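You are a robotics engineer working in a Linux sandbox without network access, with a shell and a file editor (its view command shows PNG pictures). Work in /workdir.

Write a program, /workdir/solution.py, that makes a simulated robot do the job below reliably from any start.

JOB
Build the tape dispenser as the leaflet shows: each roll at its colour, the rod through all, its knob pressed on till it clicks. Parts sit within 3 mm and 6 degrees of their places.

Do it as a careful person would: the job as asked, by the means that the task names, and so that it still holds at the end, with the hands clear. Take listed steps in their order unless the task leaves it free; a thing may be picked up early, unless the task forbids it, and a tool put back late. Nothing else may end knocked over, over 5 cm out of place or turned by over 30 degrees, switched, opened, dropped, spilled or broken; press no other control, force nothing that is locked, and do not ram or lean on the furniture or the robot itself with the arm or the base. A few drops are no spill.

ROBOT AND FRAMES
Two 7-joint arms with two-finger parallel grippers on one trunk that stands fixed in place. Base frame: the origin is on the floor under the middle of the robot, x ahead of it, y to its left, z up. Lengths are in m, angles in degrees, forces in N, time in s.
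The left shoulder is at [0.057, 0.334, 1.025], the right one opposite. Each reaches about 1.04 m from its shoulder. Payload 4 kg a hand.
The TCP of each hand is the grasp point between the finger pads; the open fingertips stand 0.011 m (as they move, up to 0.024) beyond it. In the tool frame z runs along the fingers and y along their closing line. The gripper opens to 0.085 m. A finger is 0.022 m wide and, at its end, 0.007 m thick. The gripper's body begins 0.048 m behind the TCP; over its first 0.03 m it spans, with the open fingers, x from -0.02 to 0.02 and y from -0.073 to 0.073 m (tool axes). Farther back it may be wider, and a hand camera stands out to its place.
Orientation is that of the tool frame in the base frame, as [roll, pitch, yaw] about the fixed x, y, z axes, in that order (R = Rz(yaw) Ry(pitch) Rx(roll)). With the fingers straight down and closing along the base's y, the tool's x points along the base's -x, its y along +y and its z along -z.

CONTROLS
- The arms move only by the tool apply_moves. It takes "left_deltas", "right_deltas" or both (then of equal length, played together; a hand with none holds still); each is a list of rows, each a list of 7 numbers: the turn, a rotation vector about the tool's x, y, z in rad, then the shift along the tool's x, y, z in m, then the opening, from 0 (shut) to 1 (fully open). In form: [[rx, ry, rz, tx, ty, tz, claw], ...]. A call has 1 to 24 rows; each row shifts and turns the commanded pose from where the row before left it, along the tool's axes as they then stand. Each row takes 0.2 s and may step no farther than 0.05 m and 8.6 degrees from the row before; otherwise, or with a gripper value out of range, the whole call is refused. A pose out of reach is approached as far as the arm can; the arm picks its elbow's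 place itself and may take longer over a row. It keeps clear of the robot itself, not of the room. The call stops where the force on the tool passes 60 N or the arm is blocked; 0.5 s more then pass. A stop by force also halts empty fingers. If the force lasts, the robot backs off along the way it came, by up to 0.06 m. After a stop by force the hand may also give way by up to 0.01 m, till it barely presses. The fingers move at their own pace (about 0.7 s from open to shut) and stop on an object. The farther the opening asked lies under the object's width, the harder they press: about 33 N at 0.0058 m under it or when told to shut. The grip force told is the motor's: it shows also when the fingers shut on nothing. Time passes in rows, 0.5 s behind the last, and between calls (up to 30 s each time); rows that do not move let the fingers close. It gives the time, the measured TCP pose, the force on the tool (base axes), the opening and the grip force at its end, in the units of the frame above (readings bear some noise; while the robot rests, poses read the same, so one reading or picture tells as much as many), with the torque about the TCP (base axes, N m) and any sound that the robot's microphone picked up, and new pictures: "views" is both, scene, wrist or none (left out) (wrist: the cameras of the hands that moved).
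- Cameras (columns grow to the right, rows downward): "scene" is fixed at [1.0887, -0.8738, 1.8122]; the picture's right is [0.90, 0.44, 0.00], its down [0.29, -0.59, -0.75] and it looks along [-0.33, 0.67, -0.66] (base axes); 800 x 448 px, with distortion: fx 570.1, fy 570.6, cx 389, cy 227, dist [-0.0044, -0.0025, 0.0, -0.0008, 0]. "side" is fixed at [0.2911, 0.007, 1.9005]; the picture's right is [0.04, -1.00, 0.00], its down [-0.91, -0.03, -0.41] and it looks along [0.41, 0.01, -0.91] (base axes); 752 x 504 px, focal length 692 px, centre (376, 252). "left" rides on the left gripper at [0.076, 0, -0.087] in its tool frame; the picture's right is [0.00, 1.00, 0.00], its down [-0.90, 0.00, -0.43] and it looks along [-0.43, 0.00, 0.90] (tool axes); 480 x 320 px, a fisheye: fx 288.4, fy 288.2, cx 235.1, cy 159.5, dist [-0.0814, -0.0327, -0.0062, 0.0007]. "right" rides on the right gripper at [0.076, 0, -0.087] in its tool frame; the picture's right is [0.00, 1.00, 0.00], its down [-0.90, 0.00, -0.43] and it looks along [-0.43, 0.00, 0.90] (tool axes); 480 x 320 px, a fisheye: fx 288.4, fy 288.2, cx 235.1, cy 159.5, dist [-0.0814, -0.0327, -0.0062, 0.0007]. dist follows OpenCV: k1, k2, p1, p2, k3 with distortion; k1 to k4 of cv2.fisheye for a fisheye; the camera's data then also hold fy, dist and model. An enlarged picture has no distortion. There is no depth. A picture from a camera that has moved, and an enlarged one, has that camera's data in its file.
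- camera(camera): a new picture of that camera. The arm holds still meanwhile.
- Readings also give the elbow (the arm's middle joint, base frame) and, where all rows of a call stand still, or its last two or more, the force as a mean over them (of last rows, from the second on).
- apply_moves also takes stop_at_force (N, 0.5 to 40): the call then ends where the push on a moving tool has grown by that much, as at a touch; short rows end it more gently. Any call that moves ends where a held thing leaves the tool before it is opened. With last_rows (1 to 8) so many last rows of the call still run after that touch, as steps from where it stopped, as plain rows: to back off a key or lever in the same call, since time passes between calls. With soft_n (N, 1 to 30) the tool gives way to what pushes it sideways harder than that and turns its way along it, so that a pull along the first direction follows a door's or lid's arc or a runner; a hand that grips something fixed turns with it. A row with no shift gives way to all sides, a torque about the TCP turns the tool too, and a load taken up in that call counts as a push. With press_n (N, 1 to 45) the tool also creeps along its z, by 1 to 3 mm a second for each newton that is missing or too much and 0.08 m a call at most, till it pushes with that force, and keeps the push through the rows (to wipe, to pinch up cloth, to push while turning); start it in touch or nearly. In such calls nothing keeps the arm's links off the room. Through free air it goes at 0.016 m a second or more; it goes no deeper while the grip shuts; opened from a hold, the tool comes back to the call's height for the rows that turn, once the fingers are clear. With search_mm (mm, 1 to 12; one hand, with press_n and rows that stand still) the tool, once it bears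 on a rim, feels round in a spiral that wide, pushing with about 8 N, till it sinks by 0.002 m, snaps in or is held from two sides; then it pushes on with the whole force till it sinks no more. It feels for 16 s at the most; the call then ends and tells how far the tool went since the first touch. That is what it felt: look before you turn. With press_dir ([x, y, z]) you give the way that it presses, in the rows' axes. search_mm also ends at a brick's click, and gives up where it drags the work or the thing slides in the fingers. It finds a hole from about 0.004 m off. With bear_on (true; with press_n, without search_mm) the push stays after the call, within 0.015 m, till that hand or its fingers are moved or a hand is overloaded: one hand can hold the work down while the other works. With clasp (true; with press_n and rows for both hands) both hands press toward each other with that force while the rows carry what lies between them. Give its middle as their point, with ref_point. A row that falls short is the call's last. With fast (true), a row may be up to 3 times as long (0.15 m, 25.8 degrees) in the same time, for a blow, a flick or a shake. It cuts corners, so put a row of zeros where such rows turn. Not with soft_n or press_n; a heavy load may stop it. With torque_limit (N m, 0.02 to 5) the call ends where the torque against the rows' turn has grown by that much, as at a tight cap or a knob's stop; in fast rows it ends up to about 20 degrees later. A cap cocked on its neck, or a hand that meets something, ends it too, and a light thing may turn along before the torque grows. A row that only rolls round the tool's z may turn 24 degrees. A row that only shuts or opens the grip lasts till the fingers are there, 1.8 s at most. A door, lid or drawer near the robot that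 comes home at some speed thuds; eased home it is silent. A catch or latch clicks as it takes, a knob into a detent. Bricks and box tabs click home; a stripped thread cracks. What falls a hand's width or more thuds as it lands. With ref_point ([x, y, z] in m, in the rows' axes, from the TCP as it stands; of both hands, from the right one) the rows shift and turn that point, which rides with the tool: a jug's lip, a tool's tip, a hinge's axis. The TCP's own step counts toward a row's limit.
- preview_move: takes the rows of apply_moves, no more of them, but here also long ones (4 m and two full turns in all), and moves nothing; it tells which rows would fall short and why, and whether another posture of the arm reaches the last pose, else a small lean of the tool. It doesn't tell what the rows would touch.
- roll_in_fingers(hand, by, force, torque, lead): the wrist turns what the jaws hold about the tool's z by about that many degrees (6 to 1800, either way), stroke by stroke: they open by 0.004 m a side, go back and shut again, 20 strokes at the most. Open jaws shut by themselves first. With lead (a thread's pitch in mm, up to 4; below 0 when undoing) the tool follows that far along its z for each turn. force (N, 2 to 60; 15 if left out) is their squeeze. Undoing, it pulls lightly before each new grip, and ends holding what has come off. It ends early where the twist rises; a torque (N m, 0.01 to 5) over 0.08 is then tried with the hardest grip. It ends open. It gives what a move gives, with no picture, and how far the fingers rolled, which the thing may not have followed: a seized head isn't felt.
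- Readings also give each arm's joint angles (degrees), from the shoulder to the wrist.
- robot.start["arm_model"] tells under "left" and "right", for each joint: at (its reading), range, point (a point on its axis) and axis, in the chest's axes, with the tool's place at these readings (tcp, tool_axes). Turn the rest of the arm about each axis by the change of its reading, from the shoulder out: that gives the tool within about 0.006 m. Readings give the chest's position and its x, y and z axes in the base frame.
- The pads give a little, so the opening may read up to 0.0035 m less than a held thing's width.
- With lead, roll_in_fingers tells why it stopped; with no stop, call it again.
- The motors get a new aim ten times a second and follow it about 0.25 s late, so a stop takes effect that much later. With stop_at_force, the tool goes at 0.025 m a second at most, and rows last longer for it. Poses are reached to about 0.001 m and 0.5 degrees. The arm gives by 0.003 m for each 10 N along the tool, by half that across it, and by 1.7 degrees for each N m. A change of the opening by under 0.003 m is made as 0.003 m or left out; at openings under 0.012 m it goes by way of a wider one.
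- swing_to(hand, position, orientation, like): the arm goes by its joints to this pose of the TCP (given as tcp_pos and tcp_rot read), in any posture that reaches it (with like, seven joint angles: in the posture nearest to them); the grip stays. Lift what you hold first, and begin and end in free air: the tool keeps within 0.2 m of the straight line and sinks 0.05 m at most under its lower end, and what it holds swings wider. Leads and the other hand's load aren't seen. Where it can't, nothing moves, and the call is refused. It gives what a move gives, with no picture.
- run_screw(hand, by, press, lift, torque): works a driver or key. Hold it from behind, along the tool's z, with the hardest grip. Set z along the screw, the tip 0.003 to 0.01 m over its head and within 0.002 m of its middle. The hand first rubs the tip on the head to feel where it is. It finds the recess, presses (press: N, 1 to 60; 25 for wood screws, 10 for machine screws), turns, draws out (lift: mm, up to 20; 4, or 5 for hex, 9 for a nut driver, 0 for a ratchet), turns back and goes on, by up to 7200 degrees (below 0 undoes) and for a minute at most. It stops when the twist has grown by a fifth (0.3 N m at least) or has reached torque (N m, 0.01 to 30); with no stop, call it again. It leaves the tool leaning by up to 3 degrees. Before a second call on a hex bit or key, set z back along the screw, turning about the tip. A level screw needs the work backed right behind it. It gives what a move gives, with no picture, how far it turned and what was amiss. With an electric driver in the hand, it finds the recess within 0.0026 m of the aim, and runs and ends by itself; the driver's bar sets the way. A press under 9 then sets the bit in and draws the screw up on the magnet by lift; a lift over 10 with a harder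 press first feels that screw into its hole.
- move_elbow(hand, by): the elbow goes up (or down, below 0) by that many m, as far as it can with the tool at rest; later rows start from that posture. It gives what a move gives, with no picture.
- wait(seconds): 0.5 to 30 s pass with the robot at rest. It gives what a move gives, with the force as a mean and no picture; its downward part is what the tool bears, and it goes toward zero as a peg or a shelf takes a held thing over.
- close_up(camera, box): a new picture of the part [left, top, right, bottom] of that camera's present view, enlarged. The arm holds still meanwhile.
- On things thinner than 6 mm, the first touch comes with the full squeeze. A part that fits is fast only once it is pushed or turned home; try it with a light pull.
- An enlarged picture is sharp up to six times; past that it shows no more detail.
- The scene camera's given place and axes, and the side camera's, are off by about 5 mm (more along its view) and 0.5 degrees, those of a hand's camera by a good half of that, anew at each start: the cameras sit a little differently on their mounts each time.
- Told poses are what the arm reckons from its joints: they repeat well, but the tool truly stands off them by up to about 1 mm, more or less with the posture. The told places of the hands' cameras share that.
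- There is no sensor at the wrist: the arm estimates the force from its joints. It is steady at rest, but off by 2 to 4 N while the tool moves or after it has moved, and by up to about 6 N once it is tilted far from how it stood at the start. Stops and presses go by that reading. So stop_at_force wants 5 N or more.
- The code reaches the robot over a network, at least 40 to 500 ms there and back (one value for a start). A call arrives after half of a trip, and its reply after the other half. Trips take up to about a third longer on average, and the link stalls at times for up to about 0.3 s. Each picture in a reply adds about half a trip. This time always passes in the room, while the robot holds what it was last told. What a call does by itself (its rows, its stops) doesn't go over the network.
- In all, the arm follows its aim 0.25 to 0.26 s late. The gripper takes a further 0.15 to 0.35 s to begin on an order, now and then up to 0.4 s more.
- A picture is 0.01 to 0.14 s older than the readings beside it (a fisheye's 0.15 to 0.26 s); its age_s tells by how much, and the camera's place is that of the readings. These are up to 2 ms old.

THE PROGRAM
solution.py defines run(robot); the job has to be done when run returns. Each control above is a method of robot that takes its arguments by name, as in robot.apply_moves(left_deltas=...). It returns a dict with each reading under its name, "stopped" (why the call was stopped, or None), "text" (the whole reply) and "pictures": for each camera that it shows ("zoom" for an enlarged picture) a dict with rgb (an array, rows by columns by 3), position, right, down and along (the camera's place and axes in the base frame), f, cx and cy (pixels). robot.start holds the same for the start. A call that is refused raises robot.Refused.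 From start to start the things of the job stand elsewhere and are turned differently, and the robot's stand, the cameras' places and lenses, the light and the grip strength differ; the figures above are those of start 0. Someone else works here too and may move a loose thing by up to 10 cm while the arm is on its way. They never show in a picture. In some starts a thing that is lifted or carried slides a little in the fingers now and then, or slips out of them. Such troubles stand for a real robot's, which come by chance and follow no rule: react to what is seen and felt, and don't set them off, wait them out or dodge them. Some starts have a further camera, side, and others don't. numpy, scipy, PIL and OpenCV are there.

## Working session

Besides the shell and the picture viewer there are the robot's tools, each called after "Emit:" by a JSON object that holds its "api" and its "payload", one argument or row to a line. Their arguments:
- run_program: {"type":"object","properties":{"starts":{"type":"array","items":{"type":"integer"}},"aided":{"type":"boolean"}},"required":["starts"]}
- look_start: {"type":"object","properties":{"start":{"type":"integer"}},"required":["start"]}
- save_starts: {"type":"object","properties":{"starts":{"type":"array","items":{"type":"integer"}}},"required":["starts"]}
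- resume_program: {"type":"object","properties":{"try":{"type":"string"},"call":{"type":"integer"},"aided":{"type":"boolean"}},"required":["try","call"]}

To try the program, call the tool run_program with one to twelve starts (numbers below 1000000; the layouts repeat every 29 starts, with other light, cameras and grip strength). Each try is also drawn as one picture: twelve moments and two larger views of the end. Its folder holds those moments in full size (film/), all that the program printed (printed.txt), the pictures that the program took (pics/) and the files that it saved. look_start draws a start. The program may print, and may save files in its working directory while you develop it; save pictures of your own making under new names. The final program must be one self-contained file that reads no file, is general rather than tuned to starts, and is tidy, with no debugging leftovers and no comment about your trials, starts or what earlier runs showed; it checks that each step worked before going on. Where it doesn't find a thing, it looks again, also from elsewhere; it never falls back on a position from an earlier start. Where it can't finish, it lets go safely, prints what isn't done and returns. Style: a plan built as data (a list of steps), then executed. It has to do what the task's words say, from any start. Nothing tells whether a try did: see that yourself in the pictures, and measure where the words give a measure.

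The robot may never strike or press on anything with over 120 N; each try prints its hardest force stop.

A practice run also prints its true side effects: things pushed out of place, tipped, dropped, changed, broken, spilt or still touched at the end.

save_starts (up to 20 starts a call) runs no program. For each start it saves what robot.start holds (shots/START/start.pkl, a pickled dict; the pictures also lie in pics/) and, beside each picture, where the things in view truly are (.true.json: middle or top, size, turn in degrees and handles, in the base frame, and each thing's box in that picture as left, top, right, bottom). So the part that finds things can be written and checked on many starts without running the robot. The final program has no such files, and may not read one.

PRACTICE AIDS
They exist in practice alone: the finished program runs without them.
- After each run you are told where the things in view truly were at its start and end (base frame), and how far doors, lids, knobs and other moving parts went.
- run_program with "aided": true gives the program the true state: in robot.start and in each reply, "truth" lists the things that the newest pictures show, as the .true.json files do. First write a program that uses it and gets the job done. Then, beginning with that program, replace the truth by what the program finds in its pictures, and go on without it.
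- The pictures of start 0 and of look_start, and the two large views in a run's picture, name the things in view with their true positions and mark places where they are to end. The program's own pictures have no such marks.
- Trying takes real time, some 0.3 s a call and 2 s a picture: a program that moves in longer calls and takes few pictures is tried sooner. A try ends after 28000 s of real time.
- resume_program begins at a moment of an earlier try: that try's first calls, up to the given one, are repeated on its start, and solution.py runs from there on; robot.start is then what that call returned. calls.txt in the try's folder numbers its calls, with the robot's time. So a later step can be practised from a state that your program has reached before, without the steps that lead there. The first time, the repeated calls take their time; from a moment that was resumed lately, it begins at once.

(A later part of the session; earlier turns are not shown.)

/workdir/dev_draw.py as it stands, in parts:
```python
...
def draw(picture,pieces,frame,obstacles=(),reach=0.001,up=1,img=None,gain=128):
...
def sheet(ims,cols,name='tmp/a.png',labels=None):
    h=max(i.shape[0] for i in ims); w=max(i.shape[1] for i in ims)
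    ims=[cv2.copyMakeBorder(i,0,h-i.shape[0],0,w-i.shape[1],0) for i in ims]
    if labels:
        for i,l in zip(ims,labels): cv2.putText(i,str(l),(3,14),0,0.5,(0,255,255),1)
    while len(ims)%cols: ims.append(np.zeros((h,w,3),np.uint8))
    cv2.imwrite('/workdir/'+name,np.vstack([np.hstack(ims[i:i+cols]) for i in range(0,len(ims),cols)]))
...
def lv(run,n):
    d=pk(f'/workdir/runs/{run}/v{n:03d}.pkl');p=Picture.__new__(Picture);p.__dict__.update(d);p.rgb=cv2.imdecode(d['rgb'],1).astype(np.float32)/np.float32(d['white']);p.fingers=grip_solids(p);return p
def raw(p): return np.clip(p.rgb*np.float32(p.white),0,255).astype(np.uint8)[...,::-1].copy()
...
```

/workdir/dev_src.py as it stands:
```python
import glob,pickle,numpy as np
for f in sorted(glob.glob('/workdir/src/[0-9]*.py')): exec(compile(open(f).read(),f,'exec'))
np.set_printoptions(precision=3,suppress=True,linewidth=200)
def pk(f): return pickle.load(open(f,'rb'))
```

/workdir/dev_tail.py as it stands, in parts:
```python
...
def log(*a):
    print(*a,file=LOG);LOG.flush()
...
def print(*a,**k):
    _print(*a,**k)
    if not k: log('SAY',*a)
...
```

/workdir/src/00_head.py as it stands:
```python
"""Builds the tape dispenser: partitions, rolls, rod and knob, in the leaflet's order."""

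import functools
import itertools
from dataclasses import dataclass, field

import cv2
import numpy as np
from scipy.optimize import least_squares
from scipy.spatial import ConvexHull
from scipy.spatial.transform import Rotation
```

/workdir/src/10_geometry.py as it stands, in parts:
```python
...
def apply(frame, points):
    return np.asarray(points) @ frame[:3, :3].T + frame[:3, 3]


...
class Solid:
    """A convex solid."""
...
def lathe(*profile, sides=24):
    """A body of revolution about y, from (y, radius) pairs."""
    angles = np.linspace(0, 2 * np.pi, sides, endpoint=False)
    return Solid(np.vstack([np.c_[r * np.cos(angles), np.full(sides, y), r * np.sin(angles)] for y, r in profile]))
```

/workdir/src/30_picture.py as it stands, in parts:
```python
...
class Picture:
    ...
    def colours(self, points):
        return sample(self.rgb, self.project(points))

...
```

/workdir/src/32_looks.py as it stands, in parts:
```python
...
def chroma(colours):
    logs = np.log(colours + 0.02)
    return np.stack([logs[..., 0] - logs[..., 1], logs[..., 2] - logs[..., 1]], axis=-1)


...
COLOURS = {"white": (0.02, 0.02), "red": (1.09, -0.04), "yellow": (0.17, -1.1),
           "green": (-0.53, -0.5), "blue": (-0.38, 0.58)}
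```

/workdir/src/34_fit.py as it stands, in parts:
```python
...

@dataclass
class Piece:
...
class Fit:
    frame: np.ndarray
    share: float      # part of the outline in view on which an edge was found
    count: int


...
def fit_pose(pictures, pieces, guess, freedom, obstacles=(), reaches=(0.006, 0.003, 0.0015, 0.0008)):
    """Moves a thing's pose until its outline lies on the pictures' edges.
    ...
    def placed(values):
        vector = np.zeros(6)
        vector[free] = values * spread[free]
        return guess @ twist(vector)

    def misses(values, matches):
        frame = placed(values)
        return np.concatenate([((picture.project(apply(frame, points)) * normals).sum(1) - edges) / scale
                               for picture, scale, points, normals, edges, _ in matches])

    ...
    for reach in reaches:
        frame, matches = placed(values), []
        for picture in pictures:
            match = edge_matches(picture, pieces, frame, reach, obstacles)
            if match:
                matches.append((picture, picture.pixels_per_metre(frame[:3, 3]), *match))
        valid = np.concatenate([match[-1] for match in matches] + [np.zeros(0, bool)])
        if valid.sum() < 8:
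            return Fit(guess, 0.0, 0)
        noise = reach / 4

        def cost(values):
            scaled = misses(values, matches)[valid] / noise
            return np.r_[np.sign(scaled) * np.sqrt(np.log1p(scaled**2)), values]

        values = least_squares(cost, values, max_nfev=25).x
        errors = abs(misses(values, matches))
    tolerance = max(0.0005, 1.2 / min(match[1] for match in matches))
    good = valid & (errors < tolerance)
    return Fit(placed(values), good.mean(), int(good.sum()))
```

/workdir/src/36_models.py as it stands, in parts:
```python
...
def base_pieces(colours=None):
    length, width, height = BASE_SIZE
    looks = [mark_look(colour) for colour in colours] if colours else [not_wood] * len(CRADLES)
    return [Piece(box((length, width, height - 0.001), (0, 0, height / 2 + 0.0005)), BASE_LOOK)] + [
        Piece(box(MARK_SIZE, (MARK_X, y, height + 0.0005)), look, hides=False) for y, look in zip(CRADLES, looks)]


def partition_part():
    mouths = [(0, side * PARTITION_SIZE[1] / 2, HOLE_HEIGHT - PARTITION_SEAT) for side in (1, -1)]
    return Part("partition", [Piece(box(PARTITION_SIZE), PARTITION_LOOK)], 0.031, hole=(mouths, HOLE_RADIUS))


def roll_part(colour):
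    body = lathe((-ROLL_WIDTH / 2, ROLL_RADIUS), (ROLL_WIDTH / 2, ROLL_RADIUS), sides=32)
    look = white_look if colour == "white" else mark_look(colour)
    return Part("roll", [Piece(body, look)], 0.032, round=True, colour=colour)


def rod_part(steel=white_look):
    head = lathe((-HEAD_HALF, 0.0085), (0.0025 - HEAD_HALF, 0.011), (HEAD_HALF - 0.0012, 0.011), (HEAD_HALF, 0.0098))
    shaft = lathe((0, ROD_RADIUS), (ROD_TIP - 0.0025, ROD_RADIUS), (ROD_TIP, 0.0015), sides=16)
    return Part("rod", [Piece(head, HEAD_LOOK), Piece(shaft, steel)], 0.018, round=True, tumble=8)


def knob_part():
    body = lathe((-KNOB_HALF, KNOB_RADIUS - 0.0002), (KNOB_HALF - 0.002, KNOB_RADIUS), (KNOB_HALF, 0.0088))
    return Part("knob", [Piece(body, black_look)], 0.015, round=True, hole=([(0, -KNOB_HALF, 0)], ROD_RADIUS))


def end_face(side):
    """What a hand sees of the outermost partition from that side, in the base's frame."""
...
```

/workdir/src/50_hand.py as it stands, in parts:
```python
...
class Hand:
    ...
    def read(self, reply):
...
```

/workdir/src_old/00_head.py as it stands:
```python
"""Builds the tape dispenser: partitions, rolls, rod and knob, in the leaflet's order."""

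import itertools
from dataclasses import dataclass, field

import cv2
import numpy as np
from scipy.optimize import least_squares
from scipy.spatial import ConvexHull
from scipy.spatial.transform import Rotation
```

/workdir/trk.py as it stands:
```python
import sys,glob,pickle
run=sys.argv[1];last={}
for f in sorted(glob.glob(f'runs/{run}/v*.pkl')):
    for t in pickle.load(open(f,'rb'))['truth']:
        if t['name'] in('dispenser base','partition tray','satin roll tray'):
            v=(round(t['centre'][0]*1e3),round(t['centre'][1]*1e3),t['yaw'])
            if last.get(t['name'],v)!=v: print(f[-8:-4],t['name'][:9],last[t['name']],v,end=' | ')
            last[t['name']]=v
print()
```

Emit:
{"api": "run_program", "payload": {
  "starts": [1,4,8],
  "aided": true
}}

```text
start 1: the program ran to its end; ended at 503 s after 375 calls; force stops 0; side effects: none; picture: runs/017_start1/film.png
truly, at the start (base frame, m): dispenser base middle [0.721, 0.155, 0.752], turned -87.0 degrees; partition middle [0.712, 0.507, 0.771], turned -89.0 degrees; partition middle [0.712, 0.469, 0.771], turned -89.0 degrees; partition middle [0.712, 0.431, 0.771], turned -89.0 degrees; partition middle [0.713, 0.393, 0.771], turned -89.0 degrees; partition middle [0.713, 0.355, 0.771], turned -89.0 degrees; partition middle [0.714, 0.317, 0.771], turned -89.0 degrees; satin roll middle [0.732, -0.185, 0.772], turned -96.0 degrees; satin roll middle [0.748, -0.033, 0.772], turned -96.0 degrees; satin roll middle [0.727, -0.236, 0.772], turned -96.0 degrees; satin roll middle [0.738, -0.135, 0.772], turned -96.0 degrees; satin roll middle [0.743, -0.084, 0.772], turned -96.0 degrees; steel rod middle [0.643, -0.126, 0.758], turned 174.0 degrees; rod knob middle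 [0.622, 0.365, 0.755], turned 1.0 degrees; satin roll tray middle [0.699, -0.131, 0.749], turned -96.0 degrees; partition tray middle [0.678, 0.411, 0.748], turned -89.0 degrees
truly, at the end (base frame, m): dispenser base middle [0.719, 0.221, 0.752], turned -87.0 degrees; partition middle [0.722, 0.135, 0.775], turned -87.0 degrees; partition middle [0.721, 0.169, 0.775], turned -87.0 degrees; partition middle [0.72, 0.204, 0.775], turned -87.0 degrees; partition middle [0.718, 0.239, 0.775], turned -87.0 degrees; partition middle [0.716, 0.273, 0.775], turned -87.0 degrees; partition middle [0.715, 0.307, 0.775], turned -87.0 degrees; satin roll middle [0.715, 0.29, 0.782], turned -87.0 degrees; satin roll middle [0.717, 0.256, 0.782], turned -87.0 degrees; satin roll middle [0.718, 0.222, 0.782], turned -87.0 degrees; satin roll middle [0.72, 0.186, 0.782], turned -87.0 degrees; satin roll middle [0.722, 0.152, 0.782], turned -87.0 degrees; steel rod middle [0.643, -0.128, 0.758], turned 174.0 degrees; rod knob middle [0.619, 0.405, 0.755], turned 3.0 degrees; yellow t-shirt middle [0.778, -0.506, 0.77], its own corners (two of the hem, then the upper outer ends) [[0.767, -0.474, 0.749], [0.76, -0.5, 0.741], [0.692, -0.564, 0.741], [0.878, -0.479, 0.742]], the middle of its top edge [0.795, -0.55, 0.742], 21% lying open; partition tray middle [0.673, 0.453, 0.748], turned -87.0 degrees
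rod through all: the base is not where it was
rod through all: the base is nowhere to be seen
rod through all: the base is nowhere to be seen
rod through all: the base is nowhere to be seen
rod through all: the base is nowhere to be seen
Not done: rod through all; knob on till it clicks; check the dispenser

start 4: the program ran to its end; ended at 483 s after 361 calls; force stops 0; side effects: none; picture: runs/017_start4/film.png
truly, at the start (base frame, m): dispenser base middle [0.77, -0.009, 0.752], turned -80.0 degrees; partition middle [0.735, 0.355, 0.771], turned -90.0 degrees; partition middle [0.735, 0.317, 0.771], turned -90.0 degrees; partition middle [0.735, 0.279, 0.771], turned -90.0 degrees; partition middle [0.735, 0.241, 0.771], turned -90.0 degrees; partition middle [0.735, 0.203, 0.771], turned -90.0 degrees; partition middle [0.735, 0.165, 0.771], turned -90.0 degrees; satin roll middle [0.729, -0.346, 0.772], turned -101.0 degrees; satin roll middle [0.757, -0.196, 0.772], turned -101.0 degrees; satin roll middle [0.72, -0.397, 0.772], turned -101.0 degrees; satin roll middle [0.739, -0.296, 0.772], turned -101.0 degrees; satin roll middle [0.748, -0.246, 0.772], turned -101.0 degrees; steel rod middle [0.645, -0.28, 0.758], turned 169.0 degrees; rod knob middle [0.643, 0.214, 0.755], turned 0.0 degrees; satin roll tray middle [0.701, -0.289, 0.749], turned -101.0 degrees
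truly, at the end (base frame, m): dispenser base middle [0.774, -0.008, 0.752], turned -80.0 degrees; partition middle [0.789, -0.093, 0.775], turned -80.0 degrees; partition middle [0.783, -0.06, 0.775], turned -80.0 degrees; partition middle [0.777, -0.026, 0.775], turned -80.0 degrees; partition middle [0.771, 0.009, 0.775], turned -80.0 degrees; partition middle [0.765, 0.043, 0.775], turned -80.0 degrees; partition middle [0.759, 0.077, 0.775], turned -80.0 degrees; satin roll middle [0.762, 0.06, 0.782], turned -80.0 degrees; satin roll middle [0.768, 0.027, 0.782], turned -80.0 degrees; satin roll middle [0.774, -0.009, 0.782], turned -80.0 degrees; satin roll middle [0.78, -0.042, 0.782], turned -80.0 degrees; satin roll middle [0.786, -0.077, 0.782], turned -80.0 degrees; steel rod middle [0.773, -0.01, 0.785], turned -170.0 degrees; rod knob middle [0.754, 0.094, 0.785], turned 11.0 degrees; satin roll tray middle [0.7, -0.289, 0.749], turned -100.0 degrees; partition tray middle [0.7, 0.258, 0.748], turned -90.0 degrees
roll onto mark 4: the green roll slipped out of the right hand
roll onto mark 5: the blue roll slipped out of the right hand
The dispenser is built.

start 8: the program ran to its end; ended at 482 s after 261 calls; force stops 0; side effects: none; picture: runs/017_start8/film.png
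truly, at the start (base frame, m): dispenser base middle [0.746, 0.105, 0.752], turned -89.0 degrees; partition middle [0.727, 0.452, 0.771], turned -89.0 degrees; partition middle [0.727, 0.414, 0.771], turned -89.0 degrees; partition middle [0.728, 0.376, 0.771], turned -89.0 degrees; partition middle [0.728, 0.338, 0.771], turned -89.0 degrees; partition middle [0.729, 0.3, 0.771], turned -89.0 degrees; partition middle [0.729, 0.262, 0.771], turned -89.0 degrees; satin roll middle [0.729, -0.242, 0.772], turned -75.0 degrees; satin roll middle [0.69, -0.094, 0.772], turned -75.0 degrees; satin roll middle [0.742, -0.291, 0.772], turned -75.0 degrees; satin roll middle [0.716, -0.193, 0.772], turned -75.0 degrees; satin roll middle [0.703, -0.143, 0.772], turned -75.0 degrees; steel rod middle [0.624, -0.218, 0.758], turned -165.0 degrees; rod knob middle [0.637, 0.31, 0.755], turned 1.0 degrees; satin roll tray middle [0.679, -0.203, 0.749], turned -75.0 degrees
truly, at the end (base frame, m): dispenser base middle [0.747, 0.103, 0.752], turned -89.0 degrees; partition middle [0.749, 0.016, 0.775], turned -89.0 degrees; partition middle [0.748, 0.051, 0.775], turned -89.0 degrees; partition middle [0.748, 0.086, 0.775], turned -89.0 degrees; partition middle [0.747, 0.12, 0.775], turned -89.0 degrees; partition middle [0.747, 0.155, 0.775], turned -89.0 degrees; partition middle [0.746, 0.19, 0.775], turned -89.0 degrees; satin roll middle [0.746, 0.172, 0.782], turned -89.0 degrees; satin roll middle [0.747, 0.14, 0.782], turned -89.0 degrees; satin roll middle [0.742, -0.291, 0.772], turned -75.0 degrees; satin roll middle [0.716, -0.193, 0.772], turned -75.0 degrees; satin roll middle [0.703, -0.143, 0.772], turned -75.0 degrees; steel rod middle [0.624, -0.218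, 0.758], turned -165.0 degrees; rod knob middle [0.637, 0.31, 0.755], turned 1.0 degrees; yellow t-shirt middle [0.778, -0.556, 0.77], its own corners (two of the hem, then the upper outer ends) [[0.767, -0.524, 0.749], [0.76, -0.55, 0.741], [0.692, -0.614, 0.741], [0.878, -0.529, 0.742]], the middle of its top edge [0.795, -0.6, 0.742], 21% lying open; satin roll tray middle [0.679, -0.203, 0.749], turned -75.0 degrees
roll onto mark 2: the red roll is nowhere to be seen
roll onto mark 2: the red roll is nowhere to be seen
roll onto mark 2: the red roll is nowhere to be seen
roll onto mark 2: the red roll is nowhere to be seen
roll onto mark 2: the red roll is nowhere to be seen
Not done: roll onto mark 2; roll onto mark 3; roll onto mark 4; roll onto mark 5; rod through all; knob on till it clicks; check the dispenser
```

```bash
cd /workdir; cat > lg.sh <<'E'
#!/bin/bash
# lg.sh RUN FROM TO [m]: log between call numbers; m includes moves
awk -v a=$2 -v b=$3 -v m=$4 '{if(match($0,/#[0-9]+/)) n=substr($0,RSTART+1,RLENGTH-1)+0; if(n>=a&&n<=b&&(m!=""||$0!~/^    #/||$0~/stopped|heard/)) print}' runs/$1/log.txt | sed 's/  */ /g; s/\[ /[/g; s/-0\. /0 /g; s/\([ []\)0\. /\10 /g; s/ tilt / t/; s/ q \[[^]]*\]//; s/the force on the tool changed by as much as was asked.*/TOUCH/; s/; the commanded.*//' | cut -c1-${W:-150}
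E
chmod +x lg.sh; grep -n "STEP.*rod\|SAY" runs/017_start1/log.txt | head -3; python trk.py 017_start1; ./lg.sh 017_start1 240 285 m; grep "STEP.*roll\|SAY" runs/017_start8/log.txt | head -3; ./lg.sh 017_start8 176 200
```

```text
264:STEP #244 rod through all
298:SAY rod through all: the base is not where it was
340:SAY rod through all: the base is nowhere to be seen
v021 dispenser (721, 155, -87.0) (722, 156, -87.0) | v024 partition (678, 411, -89.0) (678, 412, -89.0) | v026 dispenser (722, 156, -87.0) (721, 156, -87.0) | v031 partition (678, 412, -89.0) (678, 411, -89.0) | v033 dispenser (721, 156, -87.0) (722, 156, -87.0) | v044 partition (678, 411, -89.0) (678, 412, -89.0) | v048 dispenser (722, 156, -87.0) (722, 157, -87.0) | v051 partition (678, 412, -89.0) (678, 410, -89.0) | v080 dispenser (722, 157, -87.0) (722, 166, -87.0) | v081 dispenser (722, 166, -87.0) (721, 199, -87.0) | v081 partition (678, 410, -89.0) (675, 431, -87.0) | v082 dispenser (721, 199, -87.0) (719, 221, -87.0) | v082 partition (675, 431, -87.0) (673, 453, -87.0) | 
 #240 t306.3 feel r p [717.9 86.3 828.8] F [1.5, -1.5, 0.7] w 0.0201
 #241 t307.9 apply r p [717.9 86.3 828.8] F [1.7, -1.1, 0.8] w 0.0264
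 #242 t308.8 apply r p [717.8 86. 849.5] F [2.6, -0.9, 1.4] w 0.0264
 #243 t310.2 apply r p [717.5 86.2 849.6] F [3.1, -1.0, 0.7] w 0.0604
 #244 f67 v[73] lower_in roll 0.99/127 d [0 0.5 0.8 0.1 0 0.1] err [0.5 0.2 1. ] yaw 0.4 t3
STEP #244 rod through all
 #245 t312.8 apply r p [670.5 -75.7 853.6] F [0.4, -0.9, -0.3] w 0.0364
 #246 t315.1 apply r p [625.2 -239.2 850.4] F [-0.2, 0.3, 2.1] w 0.0364
 #247 f68 v[74] pick_up rod 0.70/143 d [0.1 0 -0.5 -2. 0 -0.2] err [0.1 -0.3 -3.9] yaw -0.1 t90
 #248 t316.2 apply r p [625.3 -238.5 817.8] F [-1.1, -0.9, -0.1] w 0.0364
 #249 t318.8 feel r p [629.5 -238.3 772.9] F [-1.0, -2.2, 0.7] w 0.0364
 #250 f69 v[75] pick_up rod 0.74/94 d [-0.2 2.5 0.1 2.3 0 0.1] err [-0.3 2.2 -0.1] yaw 0.2 t90
 #251 t320.1 apply r p [629.6 -238.3 773.3] F [-1.0, -2.3, 1.1] w 0.0216
 #252 t321.2 apply r p [627.8 -238.1 798. ] F [-1.3, -0.6, -0.7] w 0.0216
 #253 t322.6 apply r p [627.9 -238.7 853.6] F [-1.1, -1.0, -0.3] w 0.0216
 #254 t324.1 apply r p [738.5 -170.3 853.2] F [-1.2, -0.3, -0.3] w 0.0216
 #255 t326.9 apply l p [650.7 185.8 895.5] F [-0.8, 0.5, 3.2] w 0.0848
 #256 f70 v[76] track_base base 0.97/517 d [0 0.7 1. 0 0. 0.1] err [0.5 -0.4 1.3] yaw 0.4 t0
 #257 t328.0 apply r p [738.4 -169.5 852.5] F [-1.2, -1.5, 0.7] w 0.0216
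 #258 t329.4 apply r p [739.7 -170.7 802.7] F [-1.7, -0.6, 0.0] w 0.0216
 #260 f71 v[77, 78] thread_rod rod 0.85/140 d [-0.1 0.4 0.6 0.7 0 -0.3] err [0 0.3 -2.2] yaw -8.4 t88
 #261 f72 v[79] aim_rod sight 0.88/73 d [-0.6 -0.1 -1.5 0 0. 0 ] err [-0.1 -0.5 -0.3] yaw 0.4 t0
 #262 t330.7 apply r p [738.2 -170. 801.2] F [-1.6, -0.1, -0.6] w 0.0216
 #263 t332.7 feel r p [737.6 -142.3 800.9] F [-1.5, -1.2, 0.1] w 0.0216
 #264 f73 v[80] track_base base 0.67/357 d [0.4 -0.2 -0.1 0 0. 0.1] err [0.8 -9.5 1.2] yaw 0.4 t0
 #265 t335.1 feel r p [734.6 -108.1 800.7] F [-1.1, -3.4, 0.8] w 0.0216
 #266 f74 v[81] track_base base 0.41/218 d [0.3 -1.5 0.1 0 0. -0.8] err [2.2 -44. 1.3] yaw -0.4 t0
 #267 t337.4 feel r p [732. -73. 801.1] F [-2.1, -1.1, 0.9] w 0.0216
 #268 f75 v[82] track_base base 0.29/156 d [-1.1 0 0 0 0. 0 ] err [3.1 -66. 1.3] yaw -0.4 t0
 #269 t340.4 apply r p [738.3 -170.8 800.8] F [-1.5, -0.7, 0.3] w 0.0216
 #270 f76 v[83] track_base base 0.29/156 d [-1.1 0 0 0 0. 0 ] err [3.1 -66. 1.2] yaw -0.4 t0
 #271 t342.1 apply r p [737.8 -170.8 852.1] F [0.3, -1.1, 0.2] w 0.0216
 #272 t344.3 apply r p [609. -316.3 946.3] F [0.0, -0.9, -0.4] w 0.0216
 #273 t346.6 apply r p [479.3 -459. 1029.6] F [1.9, 0.1, -0.4] w 0.0216
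 #274 t347.5 apply l p [652.2 155.6 908.7] F [-0.6, 0.2, 1.4] w 0.0848
 #275 search v[84] base 0.3s 0.16 [709 165 740 0 0 116] err [-9.6 -56.1 0 | 0.16 [695 158 740 0 0 -126] err [-23.6 -63.1 0 |
 #275 f77 v[84] examine base 0.04/8 d [-0.6 7.3 0.3 0 0. 0.4] err [-3.3 -52.3 0.3] yaw -66.3 t0
 #275 f78 v[84] examine base 0.04/9 d [1.8 0 -0.1 0 0. -0.6] err [-22.5 -61.7 -0.1] yaw 50.3 t0
 #275 f79 v[84] examine base 0.03/7 d [0.4 0 0 0. 0 -0.4] err [-26.3 -77.7 0 ] yaw 36.8 t0
SAY rod through all: the base is not where it was
 #276 t350.6 apply r p [555.2 -349.6 939.7] F [0.3, -1.6, 0.0] w 0.0216
 #277 t352.9 apply r p [629.1 -238. 851.6] F [-0.9, -0.6, 0.2] w 0.0216
 #278 t356.9 feel r p [629.7 -238.7 774. ] F [-0.2, -0.9, 2.1] w 0.0216
 #279 t358.5 apply r p [629.9 -238.6 774.7] F [-0.4, -1.1, 1.6] w 0.0316
 #280 t360.1 apply r p [630.5 -238.7 851.9] F [-1.1, -1.7, 0.3] w 0.0316
 #281 t362.4 apply r p [554.7 -348.6 940.9] F [0.7, -1.5, 1.1] w 0.0316
 #282 t364.8 apply r p [479.8 -459.8 1029.9] F [1.5, -0.9, 0.0] w 0.0316
 #283 t365.8 apply l p [649.8 155.6 935.7] F [0.9, 1.7, 0.8] w 0.0848
 #284 search v[85] base 0.6s 0.20 [668 284 740 0 0 -90] err [-51. 63.3 0 | 0.19 [680 249 740 0 0 32] err [-38.6 27.7 0 |
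 #285 t368.0 apply l p [607.2 280.6 934.9] F [0.7, -0.1, 1.5] w 0.0848
STEP #147 roll onto mark 1
STEP #166 roll onto mark 2
SAY roll onto mark 2: the red roll is nowhere to be seen
 #178 f48 v[54] track_load roll 0.96/73 d [-0.4 0 0.6 0 0 0 ] err [0.4 -0.7 1.6] yaw 0.1 t3
 #179 f49 v[55] track_base base 0.93/396 d [0.3 -0.4 -0.2 0 0. -0.1] err [0.5 -0.3 0.1] yaw -0.2 t0
 #186 f50 v[56] lower_in roll 0.98/126 d [0 2.8 0.7 -0.2 0 0 ] err [0 0.2 0.8] yaw -0.3 t7
 #189 search v[57] red roll 1.7s 0.12 [749 22 753 -85 -17 14] err [2.2 -118.1 -2| 0.12 [751 147 801 -82 47 -25] err [3.9 7.5 18.7] y|
 #192 search v[58] red roll 1.7s 0.12 [735 135 751 -84 34 -35] err [-12.2 -5.4 -30.9| 0.12 [752 115 750 82 45 45] err [4.7 -25.3 -32.1|
 #194 search v[59] red roll 1.8s 0.12 [742 98 771 59 80 -121] err [-5.1 -42.4 -10.8| 0.12 [748 47 794 -5 79 41] err [0.7 -92.5 11.8|
 #196 search v[60] red roll 1.7s 0.12 [507 655 759 -57 -77 66] err [-239.4 483.4 -2| 0.12 [721 248 822 16 22 40] err [-24.9 75.8 39.8|
 #199 search v[61] red roll 1.8s 0.12 [520 -100 755 55 -78 -94] err [-182.7 43.1 -1| 0.12 [505 -67 783 36 -108 72] err [-197.5 76.1 1|
```

```bash
cd /workdir; cat >> dev_draw.py <<'E'
def lf(run,n):
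    d=pk(f'/workdir/runs/{run}/f{n:03d}.pkl');d['pictures']=[lv(run,k) for k in d['pics']]
    for p,f in zip(d['pictures'],d['fingers']):
        if not f: p.fingers=[]
    d['obs']=[Solid(v.astype(float),p.astype(float),v) for v,p in d['obstacles']];return d
def small(w=1200,gain=1.0,name='/workdir/tmp/a.png'):
    i=cv2.imread(name);k=min(1,w/i.shape[1]);cv2.imwrite(name,cv2.convertScaleAbs(cv2.resize(i,None,fx=k,fy=k,interpolation=cv2.INTER_AREA),alpha=gain))
E
python - <<'E'
from dev_draw import *
run='017_start1';ims=[]
d=lf(run,71);P=rod_part(steel_on_wood).pieces
ims+=[draw(p,P,d['frame']) for p in d['pictures']]
d=lf(run,72);ims.append(draw(d['pictures'][0],end_face(-1),d['frame'],d['obs']))
ims+=[raw(lv(run,80)),raw(lv(run,74)),raw(lv('017_start8',56))]
sheet(ims,3);small(1440)
for n in (75,78,80,81,83): print(n,[(t['centre'],t['yaw'],t['tilt']) for t in lv(run,n).truth if t['name']=='steel rod'])
print([(t['centre'],t['yaw'],t['tilt']) for t in lv(run,79).truth if t['name']=='partition'])
E
```

```text
75 [([0.643, -0.126, 0.758], 174.0, 90)]
78 [([0.735, -0.057, 0.792], -168.0, 88)]
80 [([0.732, -0.029, 0.788], -172.0, 89)]
81 [([0.73, 0.005, 0.788], -172.0, 89)]
83 [([0.734, -0.059, 0.785], -177.0, 90)]
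[([0.727, 0.07, 0.775], -87.0, 0), ([0.725, 0.105, 0.775], -86.0, 0), ([0.723, 0.139, 0.775], -87.0, 0), ([0.721, 0.174, 0.775], -87.0, 0), ([0.719, 0.209, 0.775], -87.0, 0), ([0.717, 0.243, 0.775], -86.0, 0)]
```

View /workdir/tmp/a.png

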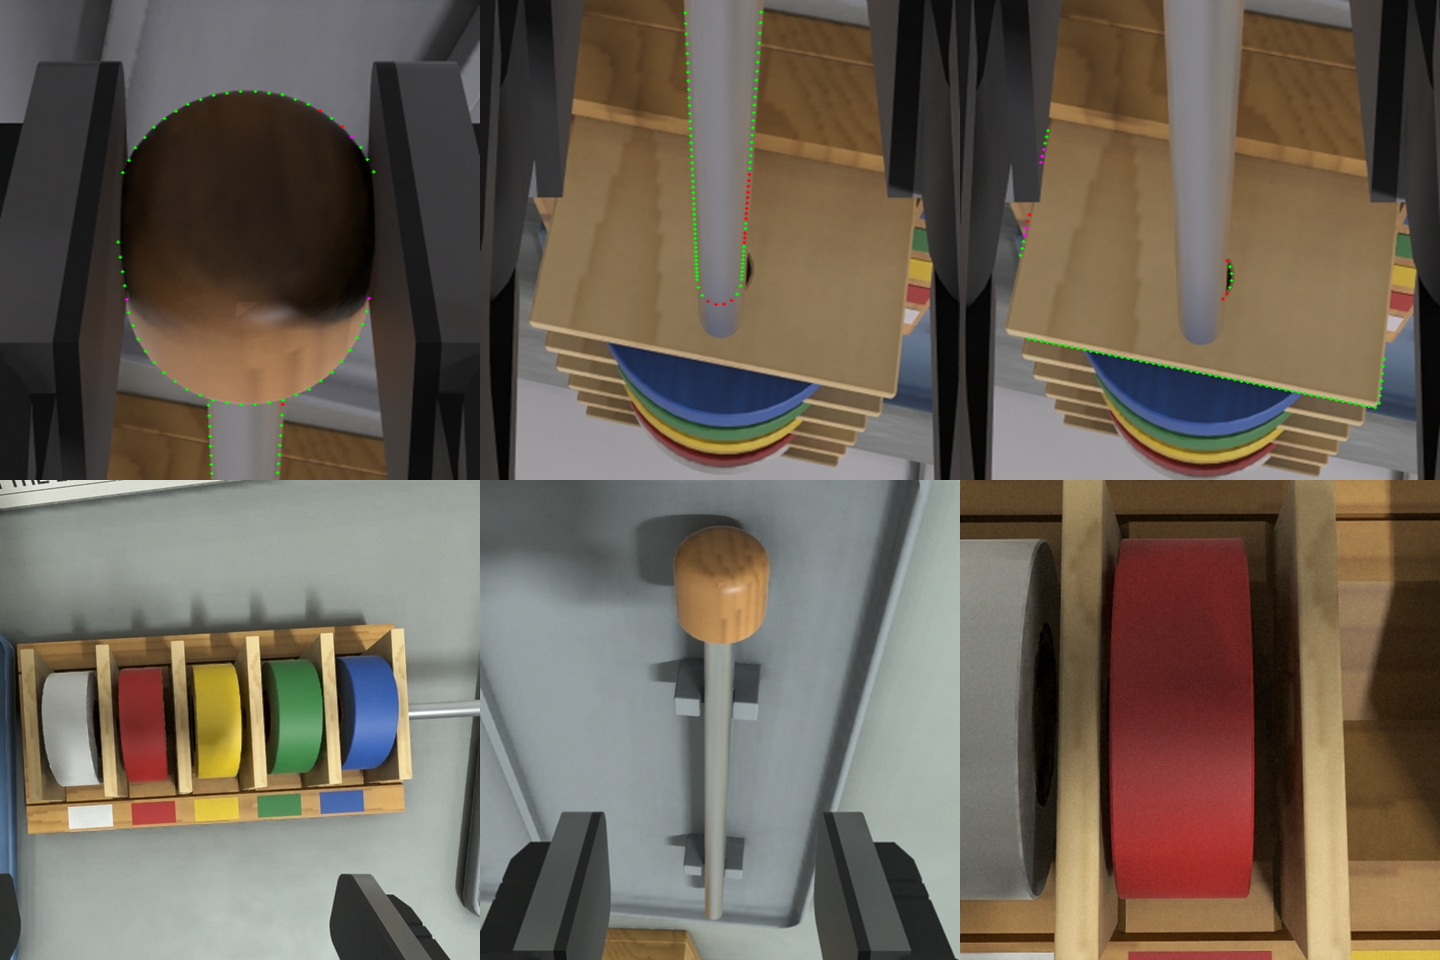

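```bash
cd /workdir; ./lg.sh 017_start8 180 186 m; echo; W=135 ./lg.sh 017_start4 210 300 | grep -v "base 0.9\|STEP"; python - <<'E'
s=open('src/34_fit.py').read()
s=s.replace('''    share: float      # part of the outline in view on which an edge was found
    count: int''','''    share: float      # part of the outline in view on which an edge was found
    support: float    # the same for those stretches of it that fix the worst-fixed way of moving
    count: int''')
s=s.replace("return Fit(guess, 0.0, 0)","return Fit(guess, 0.0, 0.0, 0)")
s=s.replace('''    return Fit(placed(values), good.mean(), int(good.sum()))''','''    slopes = np.array([misses(values + step, matches) - misses(values, matches) for step in 0.1 * np.eye(len(values))])
    found, expected = (part @ part.T + 2e-8 * np.eye(len(values)) for part in (slopes[:, good], slopes))
    return Fit(placed(values), good.mean(), eigh(found, expected)[0][0], int(good.sum()))''')
open('src/34_fit.py','w').write(s)
s=open('src/00_head.py').read()
s=s.replace("from scipy.optimize","from scipy.linalg import eigh\nfrom scipy.optimize").replace("dataclass, field","dataclass")
open('src/00_head.py','w').write(s)
E
cat >> dev_draw.py <<'E'
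def pieces_for(d,run=None):
    k=d['kind']
    if k=='dispenser base': return base_pieces(list(COLOURS))
    if k=='partition': return partition_part().pieces
    if k=='rod knob': return knob_part().pieces
    if k=='steel rod': return rod_part(steel_on_wood if 'aim' in d['by'] else white_look).pieces
    if k=='sight': return end_face(-1 if 'aim' in d['by'] else 1)
    if k=='satin roll':
        c=d['pictures'][0].colours(apply(d['frame'],lathe((-.003,.0275),(.003,.0275)).vertices)[:]);t=np.median(chroma(c),axis=0)
        return roll_part(min(COLOURS,key=lambda k:np.linalg.norm(t-COLOURS[k]))).pieces
E
cat > t_fits.py <<'E'
from dev_draw import *
import sys,collections
res=collections.defaultdict(list)
for run in sys.argv[1:]:
    for f in sorted(glob.glob(f'runs/{run}/f[0-9]*.pkl')):
        n=int(f[-7:-4]);d=lf(run,n)
        if d['kind']=='pads' or 'examine' in d['by'] or d['share']<0.25: continue
        r=fit_pose(d['pictures'],pieces_for(d),d['guess'],d['freedom'],d['obs'],d['reaches'])
        res[d['kind'].split()[-1]+' '+d['by'].split('.')[0]].append((r.support,r.share,run[-2:],n))
for k,v in sorted(res.items()):
    v.sort();print(k,len(v),'med %.2f'%v[len(v)//2][0],*[f'{a:.2f}/{b:.2f}@{c}:{n}' for a,b,c,n in v[:5]])
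E
python t_fits.py 017_start1 017_start4 017_start8
```

```text
 #180 t300.2 apply r p [734.6 138.8 891.9] F [1.7, 1.8, 0.9] w 0.02
 #181 t301.5 apply r p [736.1 135.5 877.5] F [2.0, 1.1, -0.5] w 0.02
 #182 t304.5 feel r p [736.3 138.7 827.9] F [1.2, 0.9, 2.1] w 0.02
 #183 t306.4 apply r p [736.4 140.1 828.4] F [1.2, 0.5, 1.6] w 0.0265
 #184 t307.6 apply r p [737. 139.8 848.9] F [0.3, 1.8, 1.3] w 0.0265
 #185 t309.4 apply r p [737.2 139.7 849.1] F [-0.2, 1.4, 1.5] w 0.0605
 #186 f50 v[56] lower_in roll 0.98/126 d [0 2.8 0.7 -0.2 0 0 ] err [0 0.2 0.8] yaw -0.3 t7

 #211 f56 v[62] pick_up roll 1.00/128 d [1.1 -2.5 -0.2 -0.1 0 -1.6] err [-0.2 -1.9 -0.2] yaw 0.3 t3
 #214 f57 v[63] pick_up roll 1.00/129 d [-0.8 1.8 -0.1 0.1 0 0.1] err [-0.6 0 -0.4] yaw 0.4 t3
 #217 t278.2 apply r p [732.1 -296.3 895.1] F [-0.3, -0.5, -0.2] w 0.0 stopped in row 4 (right hand): the held thing left the tool
SAY roll onto mark 4: the green roll slipped out of the right hand
 #219 search v[64] green roll 1.5s 0.98 [739 -301 769 0 0 -12] err [0.2 1.4 -3.1] y| 0.86 [735 -300 802 110 -14 132] err [-3.8 2.1 29.9
 #227 search v[65, 66, 67, 68] green roll 4.5s 0.89 [738 -300 770 113 -12 134] err [-1.2 1.7 -1.5] y| 0.61 [736 -307 777 119 -2 91] err
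 #227 f58 v[65, 66, 67, 68] examine roll 0.71/320 d [2.5 0.8 1.6 -3.5 0 -2.7] err [-0.3 0.5 1.2] yaw 0.4 t5
 #227 f59 v[65, 66, 67, 68] examine roll 0.68/302 d [-1.1 -7.9 0.7 12.7 0 20.6] err [-0.1 1. 0.5] yaw 0.3 t5
 #227 f60 v[65, 66, 67, 68] examine roll 0.42/185 d [0.5 -4.5 -1.5 -22.6 0 7.2] err [0.6 5. 1.1] yaw 5.1 t5
 #229 f61 v[69] pick_up roll 1.00/128 d [0.1 1.5 -1.1 -1. 0 0 ] err [0.2 1.9 0.1] yaw 0.4 t5
 #232 f62 v[70] pick_up roll 1.00/129 d [-0.2 -1. -0.5 -0.2 0 -0.2] err [-0.3 1. -0.4] yaw 0.2 t5
 #237 f63 v[71] track_load roll 0.98/82 d [0.3 -0.4 -1.1 -0.8 0 -0.3] err [-0.4 1. -0.9] yaw 0.3 t5
 #246 f65 v[73] lower_in roll 1.00/128 d [0 -0.1 0.6 -0.2 0 -0.1] err [0.4 0.2 0.2] yaw -0.3 t5
 #248 f66 v[74] pick_up roll 1.00/128 d [0.3 -2.4 -0.2 0 0 -9.3] err [-0.1 0.9 -0.2] yaw 0.4 t3
 #250 f67 v[75] pick_up roll 1.00/128 d [0 -0.8 0 0 0 0 ] err [-0.2 0.2 -0.1] yaw 0.4 t3
 #253 f68 v[76] pick_up roll 1.00/129 d [0.2 -0.1 0.1 0 0. 0.1] err [0 0. -0.1] yaw 0.5 t3
 #256 t327.5 apply r p [744.5 -245.8 894.8] F [-0.7, 0.0, 0.9] w 0.0 stopped in row 4 (right hand): the held thing left the tool
SAY roll onto mark 5: the blue roll slipped out of the right hand
 #258 search v[77] blue roll 1.7s 0.96 [749 -247 775 116 -9 128] err [-0.8 0.2 2.5] y| 0.89 [746 -247 800 -10 -154 -3] err [-4.4 0.2 27
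 #266 search v[78, 79, 80, 81] blue roll 4.9s 0.92 [750 -247 768 4 28 -6] err [-0.3 0 -3.6] y| 0.72 [748 -244 777 -166 4 32] err [-1.8 
 #266 f69 v[78, 79, 80, 81] examine roll 0.86/343 d [-1.4 0 1.9 0.9 0 -2.7] err [-0.6 -0.1 -1.3] yaw -0.5 t6
 #266 f70 v[78, 79, 80, 81] examine roll 0.86/344 d [3.4 3.8 4.7 -6.2 0 7.9] err [-0.6 0 -1.3] yaw -0.6 t6
 #266 f71 v[78, 79, 80, 81] examine roll 0.85/342 d [-0.8 -6.7 1.3 13.1 0 17.6] err [-0.8 -0.4 -1.2] yaw -0.4 t6
 #268 f72 v[82] pick_up roll 1.00/128 d [0.1 -0.6 0.9 -1.7 0 0.1] err [-0.7 -0.7 -0.5] yaw -0.5 t6
 #271 f73 v[83] pick_up roll 1.00/129 d [-0.1 0.4 0.4 0 0 0.1] err [-0.7 -0.2 -0.1] yaw -0.4 t6
 #276 f74 v[84] track_load roll 1.00/81 d [0.5 0.1 0.4 0.3 0 0.1] err [-0.4 0.5 0.1] yaw -0.2 t6
 #284 f76 v[86] lower_in roll 0.99/127 d [0.4 -0.5 0.3 -0.1 0 0. ] err [0.1 0.2 -0.3] yaw -0.2 t7
 #287 f77 v[87] pick_up rod 0.70/140 d [-0.3 0.2 -1.5 -0.4 0 -0.2] err [0.1 0.2 -2.3] yaw 0.3 t90
 #290 f78 v[88] pick_up rod 0.78/82 d [0.2 2. 0.4 1.1 0 0.1] err [0.4 2.2 -0.1] yaw 0.4 t90
base track_base 44 med 0.89 0.00/0.29@t1:75 0.00/0.29@t1:76 0.15/0.41@t1:74 0.22/0.67@t1:73 0.77/0.86@t4:90
knob pick_up 2 med 0.61 0.38/0.48@t4:89 0.61/0.71@t4:88
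knob track_load 1 med 0.91 0.91/0.91@t4:91
partition lower_in 18 med 0.81 0.46/0.84@t4:20 0.55/0.86@t1:20 0.58/0.86@t1:27 0.64/0.90@t4:25 0.67/0.89@t8:35
partition pick_up 38 med 0.88 0.46/0.97@t1:34 0.57/0.97@t8:27 0.59/0.95@t8:22 0.60/0.99@t1:17 0.62/0.97@t8:37
partition track_load 18 med 0.97 0.05/0.86@t8:18 0.06/0.88@t4:13 0.84/0.94@t4:23 0.84/0.99@t1:30 0.86/0.93@t4:33
rod pick_up 4 med 0.20 0.06/0.78@t4:78 0.11/0.70@t4:77 0.20/0.70@t1:68 0.39/0.74@t1:69
rod thread_rod 2 med 0.50 0.23/0.85@t1:71 0.50/0.76@t4:80
roll lower_in 12 med 0.96 0.89/0.97@t1:57 0.91/0.97@t1:47 0.92/0.98@t1:52 0.92/0.98@t8:50 0.94/0.98@t8:45
roll pick_up 29 med 1.00 0.37/0.67@t4:42 0.56/0.79@t1:44 0.62/0.82@t8:42 0.86/0.96@t4:41 0.89/0.97@t1:43
roll track_load 12 med 0.95 0.06/0.48@t1:45 0.30/0.61@t8:43 0.52/0.86@t1:55 0.55/0.68@t4:43 0.89/0.96@t8:48
sight aim_rod 2 med 0.75 0.65/0.88@t1:72 0.75/0.85@t4:81
sight press_knob 1 med 0.76 0.76/0.84@t4:92
```

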